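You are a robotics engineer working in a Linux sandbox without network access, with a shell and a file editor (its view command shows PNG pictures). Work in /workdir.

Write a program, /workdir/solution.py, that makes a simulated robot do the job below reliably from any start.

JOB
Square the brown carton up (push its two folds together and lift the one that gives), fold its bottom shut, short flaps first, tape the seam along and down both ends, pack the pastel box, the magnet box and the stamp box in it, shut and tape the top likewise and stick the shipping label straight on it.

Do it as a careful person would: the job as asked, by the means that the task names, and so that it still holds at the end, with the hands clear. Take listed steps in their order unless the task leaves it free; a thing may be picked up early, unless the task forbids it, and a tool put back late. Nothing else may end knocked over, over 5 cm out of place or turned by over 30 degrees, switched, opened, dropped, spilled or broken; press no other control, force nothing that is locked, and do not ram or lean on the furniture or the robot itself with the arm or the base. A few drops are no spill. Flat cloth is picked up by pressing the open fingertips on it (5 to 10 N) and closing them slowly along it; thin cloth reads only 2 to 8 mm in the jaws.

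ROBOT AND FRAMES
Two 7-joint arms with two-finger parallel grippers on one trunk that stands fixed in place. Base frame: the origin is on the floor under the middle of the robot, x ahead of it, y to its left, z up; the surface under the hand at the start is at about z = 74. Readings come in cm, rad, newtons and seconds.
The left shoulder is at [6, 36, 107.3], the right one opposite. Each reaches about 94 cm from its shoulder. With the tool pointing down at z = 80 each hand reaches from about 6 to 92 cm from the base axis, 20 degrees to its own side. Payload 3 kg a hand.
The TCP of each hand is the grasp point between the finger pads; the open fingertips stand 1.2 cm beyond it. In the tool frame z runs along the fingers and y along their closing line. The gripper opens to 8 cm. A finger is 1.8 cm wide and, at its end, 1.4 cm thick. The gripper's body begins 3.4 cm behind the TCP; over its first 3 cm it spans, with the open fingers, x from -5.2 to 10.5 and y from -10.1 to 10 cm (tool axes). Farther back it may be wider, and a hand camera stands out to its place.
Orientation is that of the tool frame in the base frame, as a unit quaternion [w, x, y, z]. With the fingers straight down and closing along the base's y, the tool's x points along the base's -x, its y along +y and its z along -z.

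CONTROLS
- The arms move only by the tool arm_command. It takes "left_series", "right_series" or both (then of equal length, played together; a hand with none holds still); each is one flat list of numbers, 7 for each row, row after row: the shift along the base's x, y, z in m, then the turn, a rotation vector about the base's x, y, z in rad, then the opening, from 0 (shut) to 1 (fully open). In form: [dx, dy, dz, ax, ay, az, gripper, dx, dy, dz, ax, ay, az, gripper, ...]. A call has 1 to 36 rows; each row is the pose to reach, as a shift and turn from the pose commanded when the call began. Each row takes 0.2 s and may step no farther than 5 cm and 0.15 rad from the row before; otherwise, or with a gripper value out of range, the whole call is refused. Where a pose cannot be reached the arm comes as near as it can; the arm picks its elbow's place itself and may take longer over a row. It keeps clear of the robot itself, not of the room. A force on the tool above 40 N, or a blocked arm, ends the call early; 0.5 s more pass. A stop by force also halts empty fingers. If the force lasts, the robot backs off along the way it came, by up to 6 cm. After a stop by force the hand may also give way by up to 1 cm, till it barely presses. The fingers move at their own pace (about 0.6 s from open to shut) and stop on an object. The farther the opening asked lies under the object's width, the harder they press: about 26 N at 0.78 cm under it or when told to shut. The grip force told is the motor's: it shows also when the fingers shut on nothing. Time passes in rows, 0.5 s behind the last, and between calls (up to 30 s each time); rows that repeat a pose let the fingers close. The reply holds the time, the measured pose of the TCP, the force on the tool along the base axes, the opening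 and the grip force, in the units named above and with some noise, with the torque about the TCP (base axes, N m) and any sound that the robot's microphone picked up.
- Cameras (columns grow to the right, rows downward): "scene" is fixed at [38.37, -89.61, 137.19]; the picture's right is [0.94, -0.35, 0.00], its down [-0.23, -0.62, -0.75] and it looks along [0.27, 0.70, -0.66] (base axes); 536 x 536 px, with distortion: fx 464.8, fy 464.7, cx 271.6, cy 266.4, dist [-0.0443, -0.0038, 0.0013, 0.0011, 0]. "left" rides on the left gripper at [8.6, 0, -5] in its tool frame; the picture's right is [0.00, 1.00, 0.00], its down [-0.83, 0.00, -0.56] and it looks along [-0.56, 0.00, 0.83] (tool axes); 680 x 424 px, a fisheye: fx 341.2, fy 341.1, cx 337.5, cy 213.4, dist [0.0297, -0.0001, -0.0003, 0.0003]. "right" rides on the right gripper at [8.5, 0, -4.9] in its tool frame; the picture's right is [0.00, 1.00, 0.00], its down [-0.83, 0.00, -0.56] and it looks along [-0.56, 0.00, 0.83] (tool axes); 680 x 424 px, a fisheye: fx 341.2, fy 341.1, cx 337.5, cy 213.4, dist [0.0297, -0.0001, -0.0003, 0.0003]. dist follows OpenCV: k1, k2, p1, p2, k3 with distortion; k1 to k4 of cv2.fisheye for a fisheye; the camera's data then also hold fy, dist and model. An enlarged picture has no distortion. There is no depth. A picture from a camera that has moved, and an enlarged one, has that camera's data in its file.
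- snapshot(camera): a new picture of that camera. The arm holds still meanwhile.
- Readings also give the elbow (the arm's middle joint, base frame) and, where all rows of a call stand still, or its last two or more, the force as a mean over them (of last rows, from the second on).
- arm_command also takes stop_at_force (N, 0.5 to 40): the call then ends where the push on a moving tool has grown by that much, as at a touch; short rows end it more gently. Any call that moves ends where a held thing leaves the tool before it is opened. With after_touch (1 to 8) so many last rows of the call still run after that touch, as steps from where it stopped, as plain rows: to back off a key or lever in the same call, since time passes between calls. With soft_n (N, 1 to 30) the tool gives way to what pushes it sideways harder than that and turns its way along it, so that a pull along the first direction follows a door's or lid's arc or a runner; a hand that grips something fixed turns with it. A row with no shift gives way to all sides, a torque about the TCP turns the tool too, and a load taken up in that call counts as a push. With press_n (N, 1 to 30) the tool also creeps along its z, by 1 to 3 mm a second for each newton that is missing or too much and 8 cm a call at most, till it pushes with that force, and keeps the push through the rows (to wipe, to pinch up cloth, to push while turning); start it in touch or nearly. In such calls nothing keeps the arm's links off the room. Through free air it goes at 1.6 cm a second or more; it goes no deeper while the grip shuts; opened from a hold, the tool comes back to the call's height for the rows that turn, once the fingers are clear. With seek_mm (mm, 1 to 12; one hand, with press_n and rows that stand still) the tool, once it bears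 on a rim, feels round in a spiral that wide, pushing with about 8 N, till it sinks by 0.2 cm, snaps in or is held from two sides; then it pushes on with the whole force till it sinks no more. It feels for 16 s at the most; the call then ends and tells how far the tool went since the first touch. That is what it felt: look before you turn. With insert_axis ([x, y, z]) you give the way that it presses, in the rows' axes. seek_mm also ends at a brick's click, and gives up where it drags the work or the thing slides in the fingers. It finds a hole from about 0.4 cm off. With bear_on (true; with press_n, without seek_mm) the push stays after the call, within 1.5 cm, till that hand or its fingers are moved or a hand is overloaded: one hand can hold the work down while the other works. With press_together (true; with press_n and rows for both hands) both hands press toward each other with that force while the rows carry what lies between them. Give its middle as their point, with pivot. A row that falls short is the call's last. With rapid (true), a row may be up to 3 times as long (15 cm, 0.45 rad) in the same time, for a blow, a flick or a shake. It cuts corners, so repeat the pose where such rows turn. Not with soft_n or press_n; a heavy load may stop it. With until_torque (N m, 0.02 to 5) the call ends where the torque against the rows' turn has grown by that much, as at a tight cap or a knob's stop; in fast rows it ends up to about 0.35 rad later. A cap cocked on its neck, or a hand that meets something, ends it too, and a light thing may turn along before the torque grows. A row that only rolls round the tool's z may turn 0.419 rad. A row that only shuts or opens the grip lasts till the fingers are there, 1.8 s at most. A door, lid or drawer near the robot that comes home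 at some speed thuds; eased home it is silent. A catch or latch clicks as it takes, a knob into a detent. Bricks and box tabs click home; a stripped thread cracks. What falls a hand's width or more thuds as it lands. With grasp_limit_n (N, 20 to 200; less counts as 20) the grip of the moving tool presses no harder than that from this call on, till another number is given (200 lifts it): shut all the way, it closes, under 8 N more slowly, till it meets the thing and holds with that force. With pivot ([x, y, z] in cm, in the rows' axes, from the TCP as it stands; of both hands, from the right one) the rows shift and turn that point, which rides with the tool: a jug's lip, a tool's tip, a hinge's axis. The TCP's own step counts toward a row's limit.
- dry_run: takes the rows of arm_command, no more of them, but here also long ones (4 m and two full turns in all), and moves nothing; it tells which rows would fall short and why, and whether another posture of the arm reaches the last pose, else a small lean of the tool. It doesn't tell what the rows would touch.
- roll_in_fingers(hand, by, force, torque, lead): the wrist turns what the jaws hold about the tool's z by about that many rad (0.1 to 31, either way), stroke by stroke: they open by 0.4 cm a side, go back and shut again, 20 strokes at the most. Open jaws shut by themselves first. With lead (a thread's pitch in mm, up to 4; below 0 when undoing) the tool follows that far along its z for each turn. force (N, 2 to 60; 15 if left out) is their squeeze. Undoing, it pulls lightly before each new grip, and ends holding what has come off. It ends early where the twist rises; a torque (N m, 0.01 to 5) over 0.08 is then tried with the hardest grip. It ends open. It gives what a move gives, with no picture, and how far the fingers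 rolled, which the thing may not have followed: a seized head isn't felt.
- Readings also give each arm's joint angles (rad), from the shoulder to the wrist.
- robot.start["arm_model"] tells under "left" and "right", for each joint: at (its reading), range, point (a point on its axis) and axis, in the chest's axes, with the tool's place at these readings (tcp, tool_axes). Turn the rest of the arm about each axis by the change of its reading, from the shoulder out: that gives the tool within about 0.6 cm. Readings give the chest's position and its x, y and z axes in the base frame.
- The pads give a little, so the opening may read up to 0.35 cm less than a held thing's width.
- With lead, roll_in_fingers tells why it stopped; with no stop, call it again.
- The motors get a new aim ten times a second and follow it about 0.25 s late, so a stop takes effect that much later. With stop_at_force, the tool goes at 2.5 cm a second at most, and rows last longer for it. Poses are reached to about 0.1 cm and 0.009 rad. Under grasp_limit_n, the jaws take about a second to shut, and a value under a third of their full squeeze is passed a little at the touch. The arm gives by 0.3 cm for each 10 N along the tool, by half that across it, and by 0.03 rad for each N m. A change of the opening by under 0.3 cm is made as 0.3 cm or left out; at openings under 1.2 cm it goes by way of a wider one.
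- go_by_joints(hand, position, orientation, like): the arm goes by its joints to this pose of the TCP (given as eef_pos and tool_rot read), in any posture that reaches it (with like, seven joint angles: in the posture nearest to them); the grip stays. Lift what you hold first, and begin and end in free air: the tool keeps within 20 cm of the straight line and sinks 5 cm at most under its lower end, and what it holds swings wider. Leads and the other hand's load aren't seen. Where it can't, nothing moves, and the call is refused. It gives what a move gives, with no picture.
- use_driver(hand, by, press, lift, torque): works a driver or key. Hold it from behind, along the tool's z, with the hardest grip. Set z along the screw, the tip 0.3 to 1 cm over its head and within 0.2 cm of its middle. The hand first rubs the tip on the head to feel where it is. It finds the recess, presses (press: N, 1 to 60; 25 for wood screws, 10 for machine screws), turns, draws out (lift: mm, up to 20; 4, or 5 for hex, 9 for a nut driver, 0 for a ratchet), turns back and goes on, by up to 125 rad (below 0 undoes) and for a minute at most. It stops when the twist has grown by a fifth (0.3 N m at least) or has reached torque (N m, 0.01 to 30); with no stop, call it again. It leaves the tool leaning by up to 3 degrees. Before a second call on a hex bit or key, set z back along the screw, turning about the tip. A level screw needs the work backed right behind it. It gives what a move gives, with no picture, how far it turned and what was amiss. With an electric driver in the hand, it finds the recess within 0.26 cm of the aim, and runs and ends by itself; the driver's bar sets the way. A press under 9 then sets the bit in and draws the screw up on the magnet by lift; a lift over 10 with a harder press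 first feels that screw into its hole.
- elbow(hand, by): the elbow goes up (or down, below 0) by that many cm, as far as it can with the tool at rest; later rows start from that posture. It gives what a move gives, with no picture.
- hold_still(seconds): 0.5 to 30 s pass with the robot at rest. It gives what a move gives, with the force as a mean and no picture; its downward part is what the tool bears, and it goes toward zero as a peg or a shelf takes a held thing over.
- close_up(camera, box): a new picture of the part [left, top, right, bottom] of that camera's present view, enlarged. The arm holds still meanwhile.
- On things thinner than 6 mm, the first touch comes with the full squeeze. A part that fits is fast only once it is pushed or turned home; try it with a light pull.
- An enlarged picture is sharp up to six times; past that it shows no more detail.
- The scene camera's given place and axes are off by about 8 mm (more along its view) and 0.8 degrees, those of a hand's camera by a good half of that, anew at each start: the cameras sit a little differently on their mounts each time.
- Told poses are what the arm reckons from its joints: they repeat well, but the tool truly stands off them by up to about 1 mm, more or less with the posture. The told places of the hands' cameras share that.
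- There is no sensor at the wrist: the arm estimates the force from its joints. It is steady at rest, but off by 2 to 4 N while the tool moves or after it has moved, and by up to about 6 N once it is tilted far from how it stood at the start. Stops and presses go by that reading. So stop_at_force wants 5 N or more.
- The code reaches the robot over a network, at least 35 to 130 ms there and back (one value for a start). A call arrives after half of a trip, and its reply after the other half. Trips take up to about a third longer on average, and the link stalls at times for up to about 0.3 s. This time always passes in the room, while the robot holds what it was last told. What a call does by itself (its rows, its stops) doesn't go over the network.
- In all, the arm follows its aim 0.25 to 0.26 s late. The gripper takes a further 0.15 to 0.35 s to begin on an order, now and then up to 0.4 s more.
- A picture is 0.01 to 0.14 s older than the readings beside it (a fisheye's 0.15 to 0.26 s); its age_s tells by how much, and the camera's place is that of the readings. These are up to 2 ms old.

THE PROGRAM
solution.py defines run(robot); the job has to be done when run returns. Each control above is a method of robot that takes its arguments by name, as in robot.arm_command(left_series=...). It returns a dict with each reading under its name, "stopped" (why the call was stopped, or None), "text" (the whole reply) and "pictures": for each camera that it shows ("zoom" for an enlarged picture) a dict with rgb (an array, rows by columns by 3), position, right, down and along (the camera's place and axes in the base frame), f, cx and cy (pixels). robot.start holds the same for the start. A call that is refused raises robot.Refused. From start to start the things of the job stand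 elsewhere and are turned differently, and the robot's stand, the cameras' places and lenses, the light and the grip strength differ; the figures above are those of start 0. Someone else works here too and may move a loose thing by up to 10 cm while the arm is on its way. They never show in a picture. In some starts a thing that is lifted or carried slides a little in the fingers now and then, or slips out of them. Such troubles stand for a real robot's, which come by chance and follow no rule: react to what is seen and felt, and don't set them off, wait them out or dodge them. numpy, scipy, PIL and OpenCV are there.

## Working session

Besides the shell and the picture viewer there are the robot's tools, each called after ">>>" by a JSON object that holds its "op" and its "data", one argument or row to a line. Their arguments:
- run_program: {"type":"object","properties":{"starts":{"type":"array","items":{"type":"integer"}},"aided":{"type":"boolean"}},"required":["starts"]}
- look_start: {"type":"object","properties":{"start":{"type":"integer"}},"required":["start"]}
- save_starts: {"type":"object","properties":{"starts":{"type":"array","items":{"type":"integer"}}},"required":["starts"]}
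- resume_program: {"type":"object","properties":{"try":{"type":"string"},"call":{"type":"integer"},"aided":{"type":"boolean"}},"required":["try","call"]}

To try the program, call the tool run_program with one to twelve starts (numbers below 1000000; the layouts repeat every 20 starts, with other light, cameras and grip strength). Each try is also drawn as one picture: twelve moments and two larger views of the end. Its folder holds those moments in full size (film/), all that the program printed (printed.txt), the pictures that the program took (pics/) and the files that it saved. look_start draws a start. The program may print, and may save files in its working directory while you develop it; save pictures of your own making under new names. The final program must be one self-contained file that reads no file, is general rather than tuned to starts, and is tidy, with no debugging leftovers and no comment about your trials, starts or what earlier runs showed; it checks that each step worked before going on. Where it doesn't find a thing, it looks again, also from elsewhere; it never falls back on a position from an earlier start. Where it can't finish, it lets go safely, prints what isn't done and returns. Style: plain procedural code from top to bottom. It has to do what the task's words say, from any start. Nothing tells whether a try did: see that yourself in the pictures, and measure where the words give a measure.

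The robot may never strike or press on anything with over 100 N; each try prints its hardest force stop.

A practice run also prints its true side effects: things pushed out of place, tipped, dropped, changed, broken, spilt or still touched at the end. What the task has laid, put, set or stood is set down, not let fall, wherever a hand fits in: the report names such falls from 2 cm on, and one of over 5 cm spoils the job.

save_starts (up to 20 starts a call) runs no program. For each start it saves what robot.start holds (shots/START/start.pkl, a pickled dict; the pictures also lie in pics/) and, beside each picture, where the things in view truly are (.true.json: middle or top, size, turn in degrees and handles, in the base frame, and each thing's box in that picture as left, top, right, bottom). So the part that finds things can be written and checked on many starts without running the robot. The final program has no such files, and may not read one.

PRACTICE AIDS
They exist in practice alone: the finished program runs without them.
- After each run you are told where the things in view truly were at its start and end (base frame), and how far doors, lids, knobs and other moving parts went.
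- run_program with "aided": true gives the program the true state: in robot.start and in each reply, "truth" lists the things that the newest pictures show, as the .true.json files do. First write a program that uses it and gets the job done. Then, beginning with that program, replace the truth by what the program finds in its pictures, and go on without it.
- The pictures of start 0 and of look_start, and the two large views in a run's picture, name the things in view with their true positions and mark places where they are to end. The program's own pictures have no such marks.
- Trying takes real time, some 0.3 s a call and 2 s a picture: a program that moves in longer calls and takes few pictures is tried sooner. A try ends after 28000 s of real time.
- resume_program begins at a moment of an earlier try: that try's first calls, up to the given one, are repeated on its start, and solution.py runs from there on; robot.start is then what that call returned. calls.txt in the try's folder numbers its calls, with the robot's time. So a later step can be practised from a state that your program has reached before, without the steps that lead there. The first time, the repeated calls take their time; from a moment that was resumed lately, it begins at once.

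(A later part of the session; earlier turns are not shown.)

```bash
cd /workdir; cat src/f_steps.py
```

```text
# ---------------------------------------------------------------- steps that recur

HIGH = TABLE + 35           # a height at which the hands pass over everything
CARRYING = TABLE + 25       # and one at which a box or the tape gun does
ALL_ROUND = [down(yaw) @ rot(Y, lean) for yaw in range(0, 360, 45) for lean in (-20, 0, 20)]


def part(ways, first, last=None):
    return {hand: points[first:last] for hand, points in ways.items()}


def play(ways, doing, **options):
    need(move(ways, **options), 'a hand was stopped while ' + doing)


def overhead(hand, way, height=HIGH):
    """A way point raised to a height, and drawn toward the shoulder as far as the reach demands."""
    p, R = V(*way[0][:2], max(way[0][2], height)), way[1]
    inward = unit((SHOULDER * V(1, dict(SIDES)[hand], 1) - p) * V(1, 1, 0))
    p = min((p + inward * d for d in range(0, 13, 2)), key=lambda q: max(posture(hand, q, R)[0], 2.5))
    return (p,) + tuple(way[1:])


def rise(*hands):
    low = {h: [raised(aim(h), 4), overhead(h, aim(h))] for h in hands if aim(h)[0][2] < HIGH - 4}
    if low:
        move(low)


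def hover(ways, height=HIGH):
    """Brings the hands over their first way points, high above the work and well apart."""
    rise(*ways)
    first = {hand: points[0] for hand, points in ways.items()}
    across = (first['left'][0] - first['right'][0]) * V(1, 1, 0) if len(first) == 2 else Y * 99
    apart = unit(across) * max(0, 17 - np.linalg.norm(across) / 2)
    goal = {h: overhead(h, (first[h][0] + s * apart, *first[h][1:]), height) for h, s in SIDES if h in first}
    order = sorted(goal, key=lambda h: -np.linalg.norm(goal[h][0] - pos(HANDS[h == 'left'])))
    for last_try in (False, False, True):
        for hand, s in SIDES:
            if last_try and aim(hand)[0][2] > HIGH - 4:
                fly(hand, (V(40, s * 45, HIGH), down(0)))
        if all([fly(hand, goal[hand], first[hand], last_try) for hand in order]):
            return
    raise Failed('the hands did not get over their work')


def approach(ways):
    """Brings the hands to their first way points from above; tells whether they got there untouched."""
    hover(ways)
    move({h: [overhead(h, points[0]), raised(points[0], 4)] for h, points in ways.items()})
    return move(part(ways, 0, 1), stop_at_force=12)


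def carry(hand, p, R):
    """Takes what a hand holds over the work to above a pose, turning it the way round that the wrist allows."""
    start, held = aim(hand)
    q = posture(hand, *overhead(hand, (p, R), CARRYING))[1]
    roll = 0 if q is None else dict(SIDES)[hand] * np.degrees(q[6] - S['read'][hand + '_joint angles'][6])
    turn = roll + wrap(azimuth(R[:, 1]) - azimuth(held[:, 1]) - roll)
    steps = np.linspace(0, 1, 1 + int(max(abs(turn) / 20, np.linalg.norm((p - start)[:2]) / 6)))
    path = [(start + (p - start) * t * V(1, 1, 0), rot(Z, turn * t) @ held) for t in steps] + [(p, R)]
    if go(hand, overhead(hand, path[0], TABLE + 13), *[overhead(hand, way, CARRYING) for way in path], step=3, turn=7):
        return True
    if width(hand) < 1.5:
        return False
    rise(hand)
    return fly(hand, overhead(hand, (p, R)), (p, R)) and go(hand, overhead(hand, (p, R), CARRYING), step=3)


def look_from_home():
    hover(home_ways(*S['carton'][:2]))
    return [snap(hand) for hand in HANDS]


def look_around(yaw, tilt, x, z):
    """A picture from each hand, over its own half of the table."""
    hover(pair(lambda s: [(V(x, s * 24 - 18, z), rot(Z, s * yaw) @ rot(Y, tilt) @ down(0), 8)]), z)
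    return [snap(hand) for hand in HANDS]


def search(find, what, pictures=()):
    """Looks for a thing, from one further place after another until it is found."""
    found = find(pictures) if pictures else None
    for view in ((0, 20, 50, 118), (0, 25, 60, 114), (0, 10, 42, 114), (40, 15, 52, 114)):
        if found is None:
            pictures = list(pictures[-2:]) + look_around(*view)
            found = find(pictures)
    need(found is not None, what + ' was not found')
    return found


def look_at_carton(top, flaps, angle=None):
    """Books where the standing carton is; returns its frame, the angle of its walls and its flaps."""
    def find(pictures):
        q, fill = find_standing(pictures, S['carton'], top, flaps, angle)
        return q if fill > 0.45 else None

    S['pictures'] = look_from_home()
    q = search(find, 'the standing carton', S['pictures'])
    S['carton'] = q[:3]
    return site(*q[:3]), q[3], q[4:]


def press_to(hand, newtons):
    for _ in range(4):
        missing = newtons - force(hand)[2]
        if missing > 3:
            shift(hand, -Z * min(0.4, missing * 0.025))


def drag_path(start, goal, burden_at):
    """A curve between two places on the table that keeps a thing clear of the others."""
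    def path(bow):
        return [start + (goal - start) * t + V(*bow, 0) * 4 * t * (1 - t) for t in np.linspace(0, 1, 9)]
    return path(climb(lambda bow: -sum(burden_at(site(*q)) for q in path(bow)) - 0.05 * bow @ bow, (0, 0), V(3, 3), 3)[0])


def drag(path, blocks, height, grips, opening, newtons, hands=HANDS):
    """Presses the fingertips on a thing and takes it along a path; grips are rotations in the thing's frame."""
    def way(place, up):
        return tips_at(site(*place), Z * (height + up), R, opening)

    choices = []
    for hand in hands:
        for R in grips:
            choices.append((burden({hand: [way(place, 0) for place in path[::4]]}, blocks, 1.2), hand, R))
    _, hand, R = min(choices, key=lambda choice: choice[0])
    if approach({hand: [way(path[0], 0.8)]}):
        go(hand, way(path[0], -0.1), step=0.3)
        press_to(hand, newtons + 1)
        up = to_base(aim(hand), Z * TIP)[2] - TABLE - height
        go(hand, *[way(place, up) for place in path[1:]], step=1.2, turn=4)
    shift(hand, Z * 6)


def slide_carton(burden_at, yaw, top, flaps, walls):
    """Slides the carton between both hands to where the next step is easy, and returns its frame."""
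    B = site(*S['carton'])
    for _ in range(3):
        path = [site(*place) for place in best_slide(burden_at, S['carton'], yaw, walls)]
        if approach(pair(lambda s: [wall_way(B, s, *walls, 1.8)])):
            move(pair(lambda s: [wall_way(B, s, *walls, -0.3)]), step=0.6)
            if move(pair(lambda s: [wall_way(A, s, *walls, -0.3) for A in path[1:]]), step=1.2, turn=5):
                B = path[-1]
        S['carton'] = V(*(pos('left') + pos('right'))[:2] / 2, azimuth(pos('left') - pos('right')) - 90)
        move(pair(lambda s: [wall_way(site(*S['carton']), s, walls[0] + up, walls[1], 2.5) for up in (0, 8)]))
        B, _, flaps = look_at_carton(top, flaps)
        if burden_at(B) < burden_at(path[-1]) + 3 and abs(wrap(S['carton'][2] - plan_of(path[-1])[2])) < 8:
            return B, flaps
    raise Failed('the carton could not be slid to its place')


# ---------------------------------------------------------------- the job

def survey():
    rise(*HANDS)
    pictures = [p for view in ((0, 20, 50, 118), (50, 10, 50, 110), (-90, 10, 50, 108)) for p in look_around(*view)]
    learn_cast(pictures)
    calibrate(pictures)
    S['table'] = find_table(pictures)
    S['card'] = search(find_card, 'the instruction card', pictures)
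    S['gun'] = S['gun rest'] = search(find_gun, 'the tape gun', pictures)
    S['label'] = search(find_label, 'the label', pictures)
    S['boxes'] = {name: search(lambda seen: find_box(seen, name), 'the ' + name, pictures) for name in BOXES}
    S['carton'] = search(find_flat, 'the flat carton', pictures)


def look_at_lying():
    def find(pictures):
        q, fill = find_lying(pictures, S['carton'])
        return q if fill > 0.6 else None

    q = search(find, 'the lying carton', look_from_home())
    S['carton'] = q[:3]
    return site(*q[:3]), q[3]


def open_carton():
    """Draws the flat carton clear of the other things, pushes its folds together and lifts one."""
    drags = 0
    for _ in range(8):
        F, angle = look_at_lying()
        if angle > 45:
            S['angle'] = angle
            return
        goal = best_place(opening_burden, S['carton'], 0)
        if drags < 4 and opening_burden(F) > opening_burden(site(*goal)) + 1.5:
            drags += 1
            path = drag_path(S['carton'], goal, lambda B: room_burden(B, FLAT, (1,), 10))
            drag(path, obstacles(), 1.25, (down(90), down(-90)), 8, 10)
            S['carton'] = goal
            continue
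        ways = fold_ways(F, angle)
        if approach(ways):
            move(part(ways, 1), step=1.0)
        move({h: [(aim(h)[0] + F[1] @ V(0, s * 1.0, 0.5),), (aim(h)[0] + F[1] @ V(0, s * 2, 8),)] for h, s in SIDES}, step=2)
    raise Failed('the flat carton did not open')


def stand_up():
    """Stands the opened carton on its top flaps."""
    F, angle = site(*S['carton']), S['angle']
    goal = best_place(lambda B: standing_burden(F, B), S['carton'], 80)
    ways = stand_up_ways(F, angle, site(*goal))
    approach(ways)
    play(part(ways, 1, 3), 'reaching for a flap', step=2)
    grip('left', 0)
    need(width('left') > 0.15, 'the flap was missed')
    play(part(ways, 3, -1), 'standing the carton up', step=2.5, turn=6)
    go('left', ways['left'][-1], step=0.7)
    grip('left', 4)
    shift('left', -7 * aim('left')[1][:, 2])
    S['carton'] = goal


def square_up():
    """Bends the standing carton past square and back, and sets it down where its flaps are easy to fold."""
    angle = 65
    for _ in range(6):
        B, angle, _ = look_at_carton(BOTTOM_UP, UPRIGHT, angle)
        start = S['carton']
        wall, goal = (1, best_place(folding_burden, start, 60)) if angle > 76 else (-1, start)
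        if abs(angle - 90) < 6 and abs(goal[2] - start[2]) < 8 and folding_burden(B) < folding_burden(site(*goal)) + 1.5:
            return
        stages = [(site(*(start + (goal - start) * t)), angle) for t in np.linspace(0, 1, 6)]
        stages += [(site(*goal), a) for a in (*np.linspace(angle, 140, 8), *np.linspace(140, 90, 6))]
        if (approach(pair(lambda s: [pinch_way(B, s, wall, angle, back=4, opening=4)]))
                and move(pair(lambda s: [pinch_way(B, s, wall, angle, opening=4)]), stop_at_force=10)):
            move({h: [(None, None, 0)] for h in HANDS})
            if min(width(h) for h in HANDS) > 0.15:
                move(pair(lambda s: [pinch_way(A, s, wall, a, lift=0.5) for A, a in stages] + [pinch_way(site(*goal), s, wall, 90)]),
                     step=1.5, turn=5)
                S['carton'], angle = goal, 90
        move({h: [(None, None, 4)] for h in HANDS})
        move({h: [(aim(h)[0] - 5 * aim(h)[1][:, 2],)] for h in HANDS})
    raise Failed('the carton did not stay square')


def crease(ways, seconds):
    """Bends flaps, holds them so that the folds set, and leaves them by the last three way points."""
    if approach(ways) and move(part(ways, 1, -3), step=1.5):
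        wait(seconds)
        move(part(ways, -3), step=1.5)


def fold_short_flaps(top, flaps):
    B = site(*S['carton'])
    for _ in range(3):
        crease(short_flap_ways(B, top, max(0, -min(flaps[2:]))), 5)
        B, _, flaps = look_at_carton(top, (*flaps[:2], 90, 90))
        if min(flaps[2:]) > 50:
            return flaps
    raise Failed('the short flaps did not stay folded')


def fold_bottom():
    S['flaps'] = fold_short_flaps(BOTTOM_UP, UPRIGHT)


def hold_shut(B, top, flaps):
    """Shuts the long flaps with both hands and leaves the left one holding them down."""
    ways = shut_long_ways(B, top, np.clip(min(flaps[:2]), -5, 40))
    approach(ways)
    play(part(ways, 1), 'shutting the long flaps', step=1.5)
    press_to('right', 14)
    go('left', flap_way((to_base(B, X * 4.5), B[1]), 1, (7.67, top - 0.2), 45, 5, gap=3), hold_way(B, top, 3, 10))
    go('left', hold_way(B, top, 2.5, 4.5), hold_way(B, top, 0.8, 2), hold_way(B, top, 0, 0.6), step=1.2)
    go('left', hold_way(B, top, 0, -0.3), step=0.5)
    press_to('left', 22)
    go('right', raised(aim('right'), 3), (aim('right')[0] + B[1] @ V(0, -10, 14),))


def check_gun():
    if width('right') < 1.5:
        raise Slipped('the tape gun slipped out of the fingers')


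def take_gun(top):
    """Takes the tape gun by its handle and lifts it over its resting place; first draws it clear if need be."""
    blocks = obstacles('gun') + [(site(*S['carton']), (*-HALF, 0), (*HALF, top + 3))]
    for attempt in range(6):
        hover({'right': [way_in(site(*S['gun'][:3]), X * (-10 - 3 * (attempt % 3)), down(0), 5)]})
        place = find_gun([snap('right')])
        if place is None:
            continue
        S['gun'], G = place, lying_gun(*place)
        way = gun_way(G, 5) if place[3] > 0 else turning_way(*place, 5)
        back = V(*(S['gun rest'] - place)[:2], 0)
        if np.linalg.norm(back) > 4 and burden({'right': [way]}, blocks, 1.5) > 1.5:
            back *= min(1, 12 / np.linalg.norm(back))
            hub = to_base(G, HUB)
            drag([V(*hub[:2], place[2]) + back * t for t in np.linspace(0, 1, 9)], blocks, hub[2] - TABLE, ALL_ROUND, 3.5, 9, ['right'])
            S['gun'] = place + V(*back, 0)
            continue
        go('right', raised(way, 12), raised(way, 3))
        if go('right', way, stop_at_force=8):
            grip('right', 0)
            if abs(width('right') - 2.15) < 0.4:
                shift('right', Z * 3, step=0.7)
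                p, R, _ = gun_way(site(*S['gun rest']))
                carry('right', p, R if place[3] > 0 else down(90))
                return check_gun()
        grip('right', 5)
    raise Failed('the tape gun could not be taken')


def turn_gun():
    """Lets the gun hang from the left hand, which turns it about, and takes it back from its other face."""
    def right(back, opening=0):
        return way_in(air, V(0, -back, 49), sideways(-1, 90), opening)

    def left(up, yaw, opening=0):
        return way_in(air, V(0, 0.3, 56.4 + up), down(yaw), opening)

    air, level = site(45, -6, -45), (V(54, -42, HIGH + 8), down(70))
    hover({'left': [left(6, 90, 5)]})
    go('right', level, right(8), right(0), step=3, turn=6)
    check_gun()
    go('left', left(0, 90, 5), step=2)
    grip('left', 0)
    if width('left') > 1.5:
        grip('right', 5)
        go('right', right(11, 5))
        go('left', left(0, 0), left(0, -90))
        go('right', right(0, 5), step=2)
        grip('right', 0)
    grip('left', 5)
    shift('left', Z * 6)
    go('right', right(8), level, step=3, turn=6)
    check_gun()
    carry('right', *turning_way(*S['gun rest'])[:2])


def return_gun():
    way = gun_way(site(*S['gun rest'])) if S['gun'][3] > 0 else turning_way(*S['gun rest'])
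    go('right', raised(way, 22), raised(way, 2), step=3, turn=6)
    check_gun()
    go('right', raised(way, -0.6), step=0.5, stop_at_force=6)
    grip('right', 5)
    shift('right', Z * 10)
    S['gun'] = S['gun rest']


def run_tape(B, top):
    """Tapes up the far end wall, along the seam and down the near end wall, and cuts the tape off."""
    def along(*stages, step=0.8, turn=3.5):
        go('right', *[gun_way(gun_frame(B, top, *stage, push)) for stage in stages], step=step, turn=turn)
        check_gun()

    push = 0.0
    first = gun_way(gun_frame(B, top, *TAPE_NEAR[0]))
    go('right', (first[0] - B[1][:, 1] * 12, first[1]), step=2.5, turn=6)
    for stage in TAPE_NEAR[1:]:
        along(stage, step=2.5, turn=6)
    weight = force('right')[2]
    along(*TAPE_UP)
    for stage in TAPE_ALONG:
        for _ in range(4):
            along(stage)
            missing = 12 - (force('right')[2] - weight)
            if abs(missing) < 4:
                break
            push = np.clip(push + np.clip(missing * 0.025, -0.3, 0.3), -1, 1)
        if stage == TAPE_ALONG[2]:
            go('left', hold_way(B, top, 0, 4), steady_way(B, top, 5), steady_way(B, top, 0.7), step=2)
            go('left', steady_way(B, top, -0.4), step=0.5)
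            press_to('left', 25)
    along(*TAPE_ROUND)
    weight = force('right')
    for x in np.arange(-12.5, -10.9, 0.3):
        along((x, -1.5, 58))
        if (weight - force('right')) @ B[1][:, 0] > 6:
            break
    along((x + 0.3, -5.2, 58), *TAPE_CUT[:2])
    along(*TAPE_CUT[2:], step=2, turn=7)
    shift('left', B[1] @ V(0, 8, 14))


def fetch_gun(top):
    """Finds the tape gun where it has fallen and lays it back in its place, the right way up."""
    for _ in range(5):
        grip('right', 5)
        S['gun'] = search(find_gun, 'the tape gun')
        if np.all(np.abs(S['gun'] - S['gun rest']) < (2, 2, 10, 1)):
            return
        try:
            take_gun(top)
            if S['gun'][3] < 0:
                turn_gun()
            return_gun()
        except Slipped:
            pass
    raise Failed('the tape gun could not be laid back')


def seal(top, walls):
    """Shuts the long flaps and tapes them, anew if the tape gun slips or the tape leaves a gap."""
    B, S['flaps'] = slide_carton(lambda B: taping_burden(B, top), 18, top, S['flaps'], walls)
    for _ in range(4):
        hold_shut(B, top, S['flaps'])
        laid = False
        try:
            take_gun(top)
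            run_tape(B, top)
            laid = True
            return_gun()
        except Slipped:
            fetch_gun(top)
        B, _, S['flaps'] = look_at_carton(top, SHUT)
        if laid and np.mean(S['flaps'][:2]) > 66 and seam_covered(S['pictures'], B, top):
            return
    raise Failed('the seam could not be taped')


def tape_bottom():
    seal(BOTTOM_UP, BOTTOM_WALLS)


def turn_over():
    B = slide_carton(tumbling_burden, -10, BOTTOM_UP, SHUT, BOTTOM_WALLS)[0]
    approach(tumble_ways(B, 0))
    for turned in (0, 90):
        ways = tumble_ways(B, turned)
        play(part(ways, 0, 1), 'reaching for the walls')
        play(part(ways, 1, 2), 'taking hold of the carton', step=0.6)
        play(part(ways, 2, -2), 'turning the carton over', step=2.5)
        play(part(ways, -2), 'setting the carton down', step=0.6)
    move(pair(lambda s: [tumble_way(B, s, (-4, 8.9), 180, 4, 12, 45)]))
    S['flaps'] = look_at_carton(TOP_UP, UPRIGHT)[2]


def draw_box_clear(name, flaps):
    """Draws a box over the table if it is awkward to take where it lies; tells whether it did."""
    B, (start, size) = site(*S['carton']), S['boxes'][name]
    blocks, carton = obstacles(name) + carton_blocks(B, flaps), carton_blocks(B)

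    def room(A):
        balls = outline_balls(A, size[:2] / 2, (1,))
        return (3 * crowding(balls, blocks, 1.2) + 3 * max(0.0, S['table'][0] + 1.5 - balls[:, 0].min()) ** 2
                + 3 * max(0.0, balls[:, 1].max() + 1.5 - S['table'][2]) ** 2)

    def ease(q):
        return -(box_grasp(name, q, carton)[0] + sum(room(site(*(start + (q - start) * t))) for t in (0.33, 0.67, 1))
                 + 0.01 * np.hypot(*(q - start)[:2]) ** 2 + 0.001 * (q[2] - start[2]) ** 2)

    here = box_grasp(name, start, carton)[0]
    if here < 2:
        return False
    tries = [start + V(r * cos(a), r * sin(a), 0) for r in (4, 9) for a in range(0, 360, 45)]
    goal = climb(ease, max(tries, key=ease), V(2, 2, 15), 2)[0]
    if box_grasp(name, goal, carton)[0] > here - 1:
        return False
    drag(drag_path(start, goal, room), blocks, size[2], ALL_ROUND, 1.6, 7)
    S['boxes'][name] = goal, size
    return True


def look_for_box(name, pictures=()):
    S['boxes'][name] = search(lambda seen: find_box(seen, name), 'the ' + name, pictures)


def open_top():
    """Slides the carton to where it is packed, makes room about it and bends its flaps out of the way."""
    B, flaps = slide_carton(packing_burden, 60, TOP_UP, S['flaps'], OPEN_WALLS)
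    S['caution'] = 1.7
    for name in 2 * list(BOXES):
        if box_grasp(name, S['boxes'][name][0], carton_blocks(B))[0] > 2:
            look_for_box(name)
            draw_box_clear(name, flaps)
    for _ in range(3):
        B, _, flaps = look_at_carton(TOP_UP, flaps)
        if max(flaps[:2]) < -45:
            S['flaps'] = flaps
            return
        crease(splay_long_ways(B), 2)
        crease(splay_short_ways(B), 0.5)
        flaps = SPLAYED
    raise Failed('the long flaps did not stay bent out')


def take_box(name):
    """Looks at a box from close by and lifts it; tells whether it is in the fingers."""
    place, size = S['boxes'][name]
    carton = carton_blocks(site(*S['carton']), S['flaps'])
    way = box_grasp(name, place, carton)[1]
    hover({'left': [way[:2] + (8,)], 'right': home_ways(*(S['carton'][:2] - V(0, 5)))['right']})
    go('left', raised(way, 19)[:2])
    found = find_box([snap('left')], name, place)
    if found is None or np.hypot(*(found[0] - place)[:2]) > 2:
        return False
    S['boxes'][name] = found
    way = box_grasp(name, found[0], carton)[1]
    go('left', raised(way, 4))
    if go('left', way, stop_at_force=8):
        grip('left', 0)
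        if np.abs(width('left') - size[1:] + 0.1).min() < 0.5 and shift('left', Z * 3, step=1):
            return True
    grip('left', way[2])
    S['caution'] += 0.5
    return False


def lower_box(p, R):
    """Lowers the left hand's box toward a pose till it rests."""
    go('left', (V(*p[:2], TABLE + 15.5), R), step=2.5)
    for _ in range(2):
        if width('left') > 2 and go('left', (p, R), step=1, stop_at_force=8):
            return


def put_box(name):
    """Sets the held box down in the carton, in its middle if there is room, or else where it was."""
    size, source = S['boxes'][name][1], raised(aim('left'), -3.2)
    highest = TABLE + 10.1 + width('left') - size[1] + 0.3
    place = find_standing([snap('right')], S['carton'], TOP_UP, S['flaps'])[0][:3]
    if np.hypot(*(place - S['carton'])[:2]) > 0.8 or abs(place[2] - S['carton'][2]) > 3:
        S['carton'] = place
    for p, R in [packing_way(site(*S['carton']), x)[:2] for x in (0, 6, -6)] + [source]:
        if width('left') > 2 and carry('left', p, R):
            lower_box(p, R)
            if pos('left')[2] < highest:
                break
    need(width('left') < 2 or pos('left')[2] < highest, 'the %s could not be carried' % name)
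    grip('left', width('left') + 1.2)
    go('left', (V(*aim('left')[0][:2], CARRYING),), step=2.5)


def pack():
    for name in BOXES:
        for _ in range(8):
            if not draw_box_clear(name, S['flaps']) and take_box(name):
                put_box(name)
                B, _, S['flaps'] = look_at_carton(TOP_UP, S['flaps'])
                if shows_inside(S['pictures'], B, name):
                    break
            look_for_box(name)
        else:
            raise Failed('the %s could not be packed' % name)
        del S['boxes'][name]
        S['caution'] = 1.7


def fold_top():
    flaps = fold_short_flaps(TOP_UP, S['flaps'])
    for _ in range(3):
        crease(raise_long_ways(site(*S['carton']), flaps), 3)
        flaps = look_at_carton(TOP_UP, (35, 35, 90, 90))[2]
        if min(flaps[:2]) > 5:
            S['flaps'] = flaps
            return
    raise Failed('the long flaps did not stay folded')


def tape_top():
    seal(TOP_UP, TOP_WALLS)


def take_label():
    """Draws the label off its feeder with the left hand."""
    for _ in range(4):
        L = site(*S['label'])
        hover({'left': [(to_base(L, X * -8), L[1] @ down(0), 8)], 'right': [(V(35, -58, HIGH), down(40), 8)]})
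        S['label'] = search(find_label, 'the label', [snap('left')])
        ways = peel_ways(site(*S['label']))
        if approach(ways) and move(part(ways, 1, 2), stop_at_force=8):
            move(part(ways, 2, 5), step=0.15)
            grip('left', 0)
            if move(part(ways, 5), step=0.9):
                return
        grip('left', 4)
        shift('left', -6 * aim('left')[1][:, 2])
    raise Failed('the label could not be taken')


def press_label(B, place):
    """Presses the label on with both fingertips, step by step along it."""
    x, y, _ = to_frame(B, V(*place[:2], 0))
    spots = [press_way(B, TOP_UP, x + along, y, 0, 90, 30, 3) for along in (4.3, 1.4, -1.4, -4.3)]
    hover({'left': spots})
    for way in spots:
        go('left', raised(way, 1.2), step=3)
        go('left', raised(way, -0.2), step=0.4)
        press_to('left', 12)
        go('left', raised(way, 1.2))


def stick_label():
    B = slide_carton(labelling_burden, 0, TOP_UP, SHUT, TOP_WALLS)[0]
    take_label()
    ways = laying_ways(B)
    play(part(ways, 0, 2), 'carrying the label', step=2.5, turn=6)
    move(part(ways, 2, -3), step=0.5)
    move(part(ways, -3, -2), step=0.3)
    move(part(ways, -2), step=0.7)
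    for pressed in (False, True):
        B = look_at_carton(TOP_UP, SHUT)[0]
        place = find_sheet(S['pictures'], *to_base(B, Y * LABEL_ASIDE)[:2], TOP_UP)
        need(place is not None, 'the label is not on the carton')
        if not pressed:
            press_label(B, place)
    need(abs(wrap(place[2] - S['carton'][2], 90)) < 8, 'the label is askew')


STEPS = [survey, open_carton, stand_up, square_up, fold_bottom, tape_bottom, turn_over, open_top, pack, fold_top, tape_top, stick_label]


def let_go():
    """Sets down what the hands still hold and takes them clear of the work."""
    if S['opening']['right'] == 0 and width('right') > 1.5:
        rise('right')
        return_gun()
    shut = [h for h in HANDS if S['opening'][h] == 0]
    if shut:
        move({h: [(V(*aim(h)[0][:2], TABLE + 2),)] for h in shut}, stop_at_force=8)
        move({h: [(None, None, 7)] for h in shut})
    rise(*HANDS)
```

```bash
cd /workdir; cat src/a_base.py src/z_run.py dev/z_dev.py
```

```text
"""Squares a flat carton up, tapes its bottom, packs three boxes, tapes its top and labels it.

Lengths are in cm and angles in degrees. A pose is (position, rotation matrix); a way point is
(position, rotation, opening), where None keeps the value before.
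"""
import cv2
import numpy as np
from scipy.optimize import least_squares
from scipy.spatial.transform import Rotation

HANDS = ('left', 'right')
SIDES = (('left', 1), ('right', -1))
X, Y, Z = np.eye(3)
TABLE = 74.0
TIP = 1.2                   # fingertips beyond the TCP
S = {}                      # the robot, its last readings and commands, and what has been seen


class Failed(Exception):
    """A step that could not be done."""


class Slipped(Failed):
    """A tool has left the fingers."""


def need(ok, trouble):
    if not ok:
        raise Failed(trouble)


# ---------------------------------------------------------------- geometry

def V(*values):
    return np.array(values, float)


def sin(deg):
    return np.sin(np.radians(deg))


def cos(deg):
    return np.cos(np.radians(deg))


def unit(v):
    return v / np.linalg.norm(v, axis=-1, keepdims=True)


def turn_by(vector):
    return Rotation.from_rotvec(vector).as_matrix()


def rot(axis, deg):
    return turn_by(axis * np.radians(deg))


def rotvec(R):
    return Rotation.from_matrix(R).as_rotvec()


def frame(z, x):
    z = unit(z)
    x = unit(x - z * (x @ z))
    return np.column_stack([x, np.cross(z, x), z])


def down(yaw):
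    """Fingers straight down; at yaw 0 they close along y and the camera is on the robot's side."""
    return rot(Z, yaw) @ frame(-Z, -X)


def azimuth(v):
    return float(np.degrees(np.arctan2(v[1], v[0])))


def wrap(deg, period=360):
    return (deg + period / 2) % period - period / 2


def site(x, y, yaw, face=1):
    """A frame that lies on the table; with face -1 it is mirrored, as for a thing on its other side."""
    return V(x, y, TABLE), rot(Z, yaw) * V(1, face, 1)


def plan_of(B):
    return V(B[0][0], B[0][1], azimuth(B[1][:, 0]))


def to_base(B, points):
    return B[0] + np.asarray(points, float) @ B[1].T


def to_frame(B, points):
    return (np.asarray(points, float) - B[0]) @ B[1]


def way_in(B, point, R, opening=None):
    """The way point for a pose of the tool in the frame B."""
    return to_base(B, point), B[1] @ R, opening


def tips_at(B, point, R, opening=None):
    """The way point that puts the fingertips at a point of the frame B."""
    return way_in(B, point - R[:, 2] * TIP, R, opening)


def raised(way, by):
    return (way[0] + Z * by,) + tuple(way[1:])


# ---------------------------------------------------------------- arm model

SHOULDER = V(6, 36, 107.3)
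JOINT_LOW = V(-2.86, -1.73, -2.86, 0.1, -2.86, -0.58, -3.65)
JOINT_HIGH = V(2.86, 1.73, 2.86, 3.04, 2.86, 3.12, 2.08)
MIRROR = V(1, -1, 1)


def postures(p, R):
    """Every posture of the left arm that reaches a pose, sampled over the last joint.

    Returns the joint angles and the places of elbow and wrist, counted from the shoulder.
    """
    q7 = np.linspace(JOINT_LOW[6], JOINT_HIGH[6], 200)
    c, s = np.cos(q7)[:, None], np.sin(q7)[:, None]
    x6, y6 = c * R[:, 0] + s * R[:, 1], c * R[:, 1] - s * R[:, 0]
    wrist = p + 8.8 * x6 - 20.7 * R[:, 2] - SHOULDER
    upper, fore = np.hypot(8.25, 31.6), np.hypot(8.25, 38.4)
    with np.errstate(invalid='ignore'):
        bend = np.arccos(((wrist ** 2).sum(1) - upper ** 2 - fore ** 2) / (2 * upper * fore))
        q4 = bend + np.arctan2(8.25, 31.6) + np.arctan2(8.25, 38.4)
        c4, s4 = np.cos(q4)[:, None], np.sin(q4)[:, None]
        across, along = 8.25 * c4 - 31.6 * s4 - 8.25, 8.25 * s4 + 31.6 * c4 + 38.4
        wx, wz = (wrist * x6).sum(1), wrist @ R[:, 2]
        spread = np.arccos(along[:, 0] / np.hypot(wx, wz))
    found = []
    for k in (1, -1):
        t = np.arctan2(wx, wz) + k * spread
        z4 = np.sin(t)[:, None] * x6 + np.cos(t)[:, None] * R[:, 2]
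        x4 = (wrist - along * z4) / across
        y4 = np.cross(z4, x4)
        x3, z3 = c4 * x4 + s4 * z4, c4 * z4 - s4 * x4
        q5 = np.arctan2((y6 * x4).sum(1), (y6 * y4).sum(1))
        for m in (1, -1):
            q = [np.arctan2(-m * z3[:, 1], m * z3[:, 0]), m * np.arccos(np.clip(z3[:, 2], -1, 1)),
                 np.arctan2(-m * y4[:, 2], -m * x3[:, 2]), q4, q5, (1 - t) % (2 * np.pi) - 1, q7]
            found.append(np.column_stack(q + [8.25 * x3 + 31.6 * z3, wrist]))
    found = np.vstack(found)
    found = found[np.all((found[:, :7] > JOINT_LOW) & (found[:, :7] < JOINT_HIGH), 1)]
    return found[:, :7], found[:, 7:10], found[:, 10:]


def posture(hand, p, R, near=None):
    """The easiest posture for a pose, also near another if given: (strain, joint angles, elbow, wrist). Under 1 is comfortable."""
    m = MIRROR if hand == 'right' else np.ones(3)
    q, elbow, wrist = postures(p * m, R * np.outer(m, m))
    if not len(q):
        return 20 + abs(np.linalg.norm(p * m - 20.7 * R[:, 2] * m - SHOULDER) - 50), None, None, None
    n = unit(wrist)
    out, up = unit(elbow - n * (elbow * n).sum(1)[:, None]), unit(Z - n * n[:, 2:])
    swing = np.arccos(np.clip((out * up).sum(1), -1, 1))
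    room = np.minimum(q - JOINT_LOW, JOINT_HIGH - q).min(1)
    strain = (swing ** 2 + 0.11 * q[:, 4] ** 2 + 0.1 * q[:, 2] ** 2
              + (np.maximum(0, 0.3 - room) / 0.2) ** 2 + (np.maximum(0, 0.9 - q[:, 3]) / 0.2) ** 2)
    i = np.argmin(strain if near is None else strain + 0.3 * ((q - near) ** 2).sum(1))
    return float(strain[i]), q[i], (SHOULDER + elbow[i]) * m, (SHOULDER + wrist[i]) * m


# ---------------------------------------------------------------- moving

def note(reply):
    S['read'].update(reply)
    return reply


def pos(hand):
    return V(*S['read'][hand + '_eef_pos'])


def ori(hand):
    return Rotation.from_quat(np.roll(S['read'][hand + '_tool_rot'], -1)).as_matrix()


def force(hand):
    return V(*S['read'][hand + '_contact_force'])


def width(hand):
    return S['read'][hand + '_gripper_width']


def aim(hand):
    """The pose last commanded."""
    return S['aim'][hand]


def settle_aim(hand, p, R, reply):
    """Books the commanded pose, which is the measured one after a stop; tells whether the hand got there."""
    off, twist = np.linalg.norm(pos(hand) - p), np.linalg.norm(rotvec(ori(hand) @ R.T))
    short = hand + ' hand out of reach' in reply['text'] and (off > 0.2 + 0.04 * np.linalg.norm(force(hand)) or twist > 0.03)
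    S['aim'][hand] = (pos(hand), ori(hand)) if reply['stopped'] or short else (p, R)
    return not reply['stopped'] and not (short and (off > 1.0 or twist > 0.1))


def rows_through(ways, step, turn):
    """Cuts the way points of one or both hands into rows, the same number for each hand."""
    rows = {h: [] for h in ways}
    last = {h: aim(h) + (S['opening'][h],) for h in ways}
    for points in zip(*ways.values()):
        goal = {h: [old if new is None else new for old, new in zip(last[h], tuple(w) + (None, None))]
                for h, w in zip(ways, points)}
        shift = {h: goal[h][0] - last[h][0] for h in ways}
        swing = {h: rotvec(goal[h][1] @ last[h][1].T) for h in ways}
        n = max(max(np.linalg.norm(shift[h]) / step, np.linalg.norm(swing[h]) / np.radians(turn)) for h in ways)
        n = max(1, int(np.ceil(n - 1e-6)))
        for h in ways:
            rows[h] += [(last[h][0] + shift[h] * k / n, turn_by(swing[h] * k / n) @ last[h][1], goal[h][2])
                        for k in range(1, n + 1)]
        last = goal
    return rows


def move(ways, step=4.0, turn=8.0, **options):
    """Leads the hands through their way points; tells whether they got to the end."""
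    rows = rows_through(ways, step, turn)
    for i in range(0, len(next(iter(rows.values()))), 36):
        series = {}
        for h in rows:
            p0, R0 = aim(h)
            series[h + '_series'] = [float(v) for p, R, opening in rows[h][i:i + 36]
                                     for v in (*(p - p0) / 100, *rotvec(R @ R0.T), np.clip(opening / 8, 0, 1))]
        reply = note(S['robot'].arm_command(**series, **options))
        arrived = True
        for h in rows:
            p, R, S['opening'][h] = rows[h][i:i + 36][-1]
            arrived &= settle_aim(h, p, R, reply)
        if not arrived:
            return False
    return True


def go(hand, *points, **options):
    return move({hand: points}, **options)


def shift(hand, by, **options):
    return go(hand, (aim(hand)[0] + by,), **options)


def grip(hand, opening):
    go(hand, (None, None, opening))


def fly(hand, way, then=None, anyhow=True):
    """Goes through free air to a way point, in a posture that also suits the next one; tells whether it got there.

    Where the arm finds no way into that posture, it goes straight or, without anyhow, stays.
    """
    p, R = way[:2]
    q = posture(hand, p, R, then and posture(hand, *then[:2])[1])[1]
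    need(q is not None, 'the %s hand cannot reach %s' % (hand, np.round(p)))
    if np.abs(q - S['read'][hand + '_joint angles']).max() > 0.7:
        try:
            reply = note(S['robot'].go_by_joints(hand=hand, position=p.tolist(), like=q.tolist(),
                                                 orientation=np.roll(Rotation.from_matrix(R).as_quat(), 1).tolist()))
            need(settle_aim(hand, p, R, reply), 'the %s arm met something on its way' % hand)
        except S['robot'].Refused:
            if not anyhow:
                return False
    return go(hand, way)


def wait(seconds):
    note(S['robot'].hold_still(seconds=seconds))


def begin(robot):
    S.clear()
    S.update(robot=robot, read=dict(robot.start), mount={h: np.zeros(6) for h in HANDS},
             cast={h: np.zeros(2) for h in HANDS})
    S['aim'] = {h: (pos(h), ori(h)) for h in HANDS}
    S['opening'] = {h: min(8.0, width(h)) for h in HANDS}


def run(robot):
    begin(robot)
    for done, step in enumerate(STEPS):
        try:
            step()
        except (Failed, robot.Refused) as trouble:
            print('Stopped: %s. Not done: %s.' % (trouble, ', '.join(s.__name__.replace('_', ' ') for s in STEPS[done:])))
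            break
    else:
        print('The carton is packed, taped and labelled.')
    try:
        let_go()
    except robot.Refused as trouble:
        print('The hands could not be taken clear: %s' % trouble)


# ================= development wrapper =================
import pickle, time, traceback, builtins
_F = open('log.txt', 'w'); ECHO = True
def print(*a):
    builtins.print(*a, file=_F, flush=True)
    if ECHO or str(a[0]).startswith(('FAILED', '== end')): builtins.print(*a)
_T = {}
class Spy:
    def __init__(self, robot, n):
        self.r, self.n, self.start, self.Refused = robot, n, robot.start, robot.Refused
    def __getattr__(self, name):
        def call(**kw):
            STATES[self.n] = pickle.dumps({k: v for k, v in S.items() if k not in ('robot', 'read', 'pictures', 'held', 'held2')})
            self.n += 1
            try: r = getattr(self.r, name)(**kw)
            except self.Refused as e:
                print(f'   #{self.n} REFUSED {name} {str(e)[:150]}'); self.n -= 1; raise
            if name == 'snapshot': _T.update({t['name'].replace('brown carton ', ''): dict(t, n=self.n) for t in r.get('truth') or []})
            for t in r.get('truth') or []:
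                if not t['name'].startswith('brown'):
                    c = V(*t['centre'], t['yaw'] / 10); old = WAS.setdefault(t['name'], c)
                    r0 = r; r = {**S['read'], **r}; hs = [h for h in HANDS if S['opening'][h] == 0 and np.linalg.norm(V(*r[h + '_eef_pos']) - c[:3]) < 7 and (r[h + '_gripper_width'] > 1.5 or 'shipp' in t['name'])]
                    if hs:
                        h = hs[0]; loc = (c[:3] - V(*r[h + '_eef_pos'])) @ Rotation.from_quat(np.roll(r[h + '_tool_rot'], -1)).as_matrix(); was = HELD.setdefault(t['name'], loc); WAS[t['name']] = c
                        if np.abs(loc - was).max() > (0.3 if 'shipp' not in t['name'] else 9): print(f"   #{self.n} SLID {t['name'][:10]} {rd(was)}>{rd(loc)} yaw {t['yaw']} tilt {t['tilt']}"); HELD[t['name']] = loc
                        continue
                    HELD.pop(t['name'], None)
                    if np.abs(wrap((c - old) * 10) / 10)[3] > 0.4 or np.abs(c - old)[:3].max() > 0.35: print(f"   #{self.n} MOVED {t['name'][:10]} {rd(old[:3])}>{rd(c[:3])} yaw {old[3] * 10:.0f}>{t['yaw']:.0f} tilt {t['tilt']}"); WAS[t['name']] = c
            if TAPING and name == 'arm_command':
                T = {t['name']: t for t in r.get('truth') or []}
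                if 'brown carton' in T and 'red tape gun' in T and T['red tape gun']['tilt'] > 60:
                    c, g = T['brown carton'], T['red tape gun']; R = Rotation.from_quat(np.roll(r['right_tool_rot'], -1)).as_matrix() @ (rot(Y, -16) @ down(0)).T
                    B = site(*S['carton']); print('      wall', rd(to_frame(B, V(*c['centre'])), 2), 'roller', rd(to_frame(B, V(*g['centre']) + R @ (ROLLER - Z * 2.9)) - Z * TAPING, 2), 'FL', rd(r['left_contact_force'], 0))
            m = ' | '.join(l for l in r['text'].split('\n') if not l.startswith(('clock', 'left_', 'right_', 'chest')) and 'joints allow' not in l and 'stops so far' not in l and 'picture' not in l)
            if VERBOSE and name == 'arm_command' or (m and name != 'snapshot' and not ('as much as was asked' in m and QUIET)):
                print(f'   #{self.n} {name[:6]}', ' '.join(f"{h[0].upper()}{np.round(r[h + '_eef_pos'], 1).tolist()}F{np.round(r[h + '_contact_force']).astype(int).tolist()}w{r[h + '_gripper_width']:.1f}" for h in HANDS if h + '_series' in kw or kw.get('hand') == h).replace(' ', ''), m.replace('out of reach, approached as far as the arm can', 'OOR').replace('(the readings are from after the stop); the commanded pose is now the measured one', '')[:220])
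            return r
        return call
TAPING = 0; VERBOSE = False; QUIET = True
def rd(a, k=1): return str(np.round(np.asarray(a, float), k).tolist()).replace(' ', '')
def fresh(): return {k: t for k, t in _T.items() if t['n'] > S['robot'].n - 8}
def true_standing(yaw):
    T = fresh(); pv = {k: V(*t['pivot']) for k, t in T.items() if k.endswith('flap')}
    us = [V(*t['axis']) for k, t in T.items() if k.endswith('flap') and k.split()[0] in ('front', 'back')]
    u = us[0] * np.sign(us[0] @ V(cos(yaw), sin(yaw), 0))
    pv.update({k.replace('brown carton', 'front'): V(*t['centre']) for k, t in T.items() if k in ('brown carton', 'back wall', 'left wall', 'right wall')})
    m = {w: np.mean([p for k, p in pv.items() if k.startswith(w)], 0) for w in ('front', 'back', 'left', 'right') if any(k.startswith(w) for k in pv)}
    c = (m['front'] + m['back']) / 2 if 'front' in m and 'back' in m else (m['left'] + m['right']) / 2
    return V(c[0], c[1], azimuth(u))
def flaps_now():
    T = fresh()
    return ' '.join(e[0] + ':' + ','.join(f"{T[k]['now']:.0f}" if k in T else '?' for k in [f'{w} {e} flap' for w in ('front', 'back', 'left', 'right')]) for e in ('bottom', 'top')) + ' th' + ','.join(f"{T[k]['now']:.0f}" for k in ('right wall', 'left wall') if k in T)[:3]
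LOG = []; STATES = {}; PICS = []; WAS = {}; HELD = {}
def _wrap(name, show):
    f = globals()[name]
    def g(*a, **k):
        t = time.process_time(); r = f(*a, **k)
        try: s = show(r, *a, **k)
        except Exception as e: s = f'{r} ({e!r})'[:150]
        if s: print(f"  #{S['robot'].n} {name}: {s}" + (f' {time.process_time() - t:.0f}s' if time.process_time() - t > 3 else ''))
        if name.startswith('find_') and a: LOG.append((name, [p['n'] for p in a[0]], a[1:], k, r, fresh()))
        return r
    globals()[name] = g
def _lying(r, *a):
    s = f'{rd(r[0])} fill {r[1]:.2f}'
    if 'brown carton' in fresh():
        t = fresh()['brown carton']; yaw = t['yaw'] + 90; c = V(*t['centre']) - rot(Z, yaw) @ Y * 7.5
        s += f" err {rd(r[0][:3] - V(c[0], c[1], yaw))} {flaps_now().split()[-1]}"
    return s
def _standing(r, *a):
    s = f'{rd(r[0][:3])}{rd(r[0][3:], 0)} fill {r[1]:.2f}'
    if fresh(): s += f' err {rd(r[0][:3] - true_standing(r[0][2]))} {flaps_now()}'
    return s
def _thing(name, dy, per):
    def show(r, pics, *a, **k):
        n = a[0] if name is None else name
        if r is None: return f'{n} NOT FOUND'
        q = r[0] if isinstance(r, tuple) else r; t = fresh().get(n) or (_T.get(n) if len(pics) > 4 else None)
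        return f'{n[:6]} {rd(q)}' + (f" err {rd([q[0] - t['centre'][0], q[1] - t['centre'][1], wrap(q[2] - t['yaw'] - dy, per)])} z{t['centre'][2]} tilt{t['tilt']}" if t else '')
    return show
_snap = snap
def snap(hand):
    p = _snap(hand); p['n'] = S['robot'].n; PICS.append(({k: v for k, v in p.items()}, fresh())); return p
_wrap('find_lying', _lying); _wrap('find_standing', _standing)
_wrap('find_gun', _thing('red tape gun', 0, 360)); _wrap('find_box', _thing(None, 0, 180)); _wrap('find_label', _thing('shipping label', 90, 360))
_wrap('find_sheet', lambda r, p, x, y, h: h > 8 and _thing('shipping label', 90, 180)(r, p))
_wrap('seam_covered', lambda r, *a: str(r)); _wrap('shows_inside', lambda r, *a: str(r))
_wrap('best_place', lambda r, *a: rd(r, 0)); _wrap('best_slide', lambda r, *a: rd(r[-1], 0))
def dev_run(robot, steps, resume=None, first=0, last=99, call=None):
    begin(robot); n = 0
    if call:
        S.update(pickle.loads(pickle.load(open(f'/workdir/runs/{resume}/states.pkl', 'rb'))[call])); n = call
    elif resume:
        old = pickle.load(open(f'/workdir/runs/{resume}/state{first}.pkl', 'rb')); n = old.pop('n'); S.update(old)
    S['robot'] = Spy(robot, n)
    if n: S.setdefault('gun rest', S['gun']); S.setdefault('caution', 1.7); S['gun'], S['gun rest'] = (V(*S[k], 1)[:4] for k in ('gun', 'gun rest'))
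    try:
        for i, step in list(enumerate(steps))[first:last + 1]:
            print(f"== {i} {getattr(step, '__name__', '')} at call {S['robot'].n} t={S['read']['clock']:.0f}")
            pickle.dump({**{k: v for k, v in S.items() if k not in ('robot', 'read', 'pictures')}, 'n': S['robot'].n}, open(f'state{i}.pkl', 'wb'))
            step()
        print(f"== end at call {S['robot'].n} t={S['read']['clock']:.0f}")
        pickle.dump({**{k: v for k, v in S.items() if k not in ('robot', 'read', 'pictures')}, 'n': S['robot'].n}, open(f'state{i + 1}.pkl', 'wb'))
    except Exception:
        tb = traceback.extract_tb(__import__('sys').exc_info()[2])
        print('FAILED at call', S['robot'].n, '>'.join(f.name for f in tb[1:]), traceback.format_exc().splitlines()[-1], tb[-1].line[:80] if tb[-1].name != 'need' else '')
        builtins.print(traceback.format_exc(), file=_F, flush=True)
    pickle.dump(STATES, open('states.pkl', 'wb'))
    pickle.dump((S['mount'], S['cast'], S.get('table'), LOG, PICS), open('log.pkl', 'wb'))
def see(name, cam='scene', at=None, n=45):
    """scene zoom on a point"""
    if at is not None:
        if 'scene' not in _T: _T['scene'] = dict(S['robot'].snapshot(camera='scene')['pictures']['scene'], n=-99)
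        c = _T['scene']; d = at - c['position']; u, v = c['cx'] + c['f'] * (d @ c['right']) / (d @ c['along']), c['cy'] + c['f'] * (d @ c['down']) / (d @ c['along'])
        u, v = np.clip([u, v], n, 535 - n)
        r = S['robot'].close_up(camera='scene', box=[int(u - n), int(v - n), int(u + n), int(v + n)]); im = r['pictures']['zoom']['rgb']
    else:
        r = S['robot'].snapshot(camera=cam); im = r['pictures'][cam]['rgb']
    note(r); SEEN.append(im); cv2.imwrite(f'see{len(SEEN):02}.png', im[..., ::-1])
    t = [t for t in r.get('truth') or [] if t['name'] == name]
    return t and (t[0]['centre'], t[0]['yaw'], t[0]['tilt'])
SEEN = []
def ends(top):
    """dev: pictures of both tape ends"""
    B = site(*S['carton'])
    hover({'left': [(to_base(B, V(20, 16, 0)), rot(X, -10) @ down(-110), 8)], 'right': [(to_base(B, V(-18, -12, 0)), down(50), 8)]})
    for h, s in SIDES:
        p = snap(h); c = to_base(B, V(s * 11.4, 0, top - 2.5)); uv = project(p, c); r = 9 * p['f'] / np.linalg.norm(c - p['position'])
        z = S['robot'].close_up(camera=h, box=[int(v) for v in np.clip((uv[0] - r, uv[1] - r, uv[0] + r, uv[1] + r), 0, (679, 423, 679, 423))])
        note(z); SEEN.append(0); cv2.imwrite(f'see{len(SEEN):02}.png', z['pictures']['zoom']['rgb'][..., ::-1])
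    hover({'right': [(V(30, -25, HIGH), down(0), 8)]})
    see('', at=to_base(B, V(-11.4, 0, top - 2.5)), n=40)
    see('', at=to_base(B, V(11.4, 0, top - 2.5)), n=40)
```

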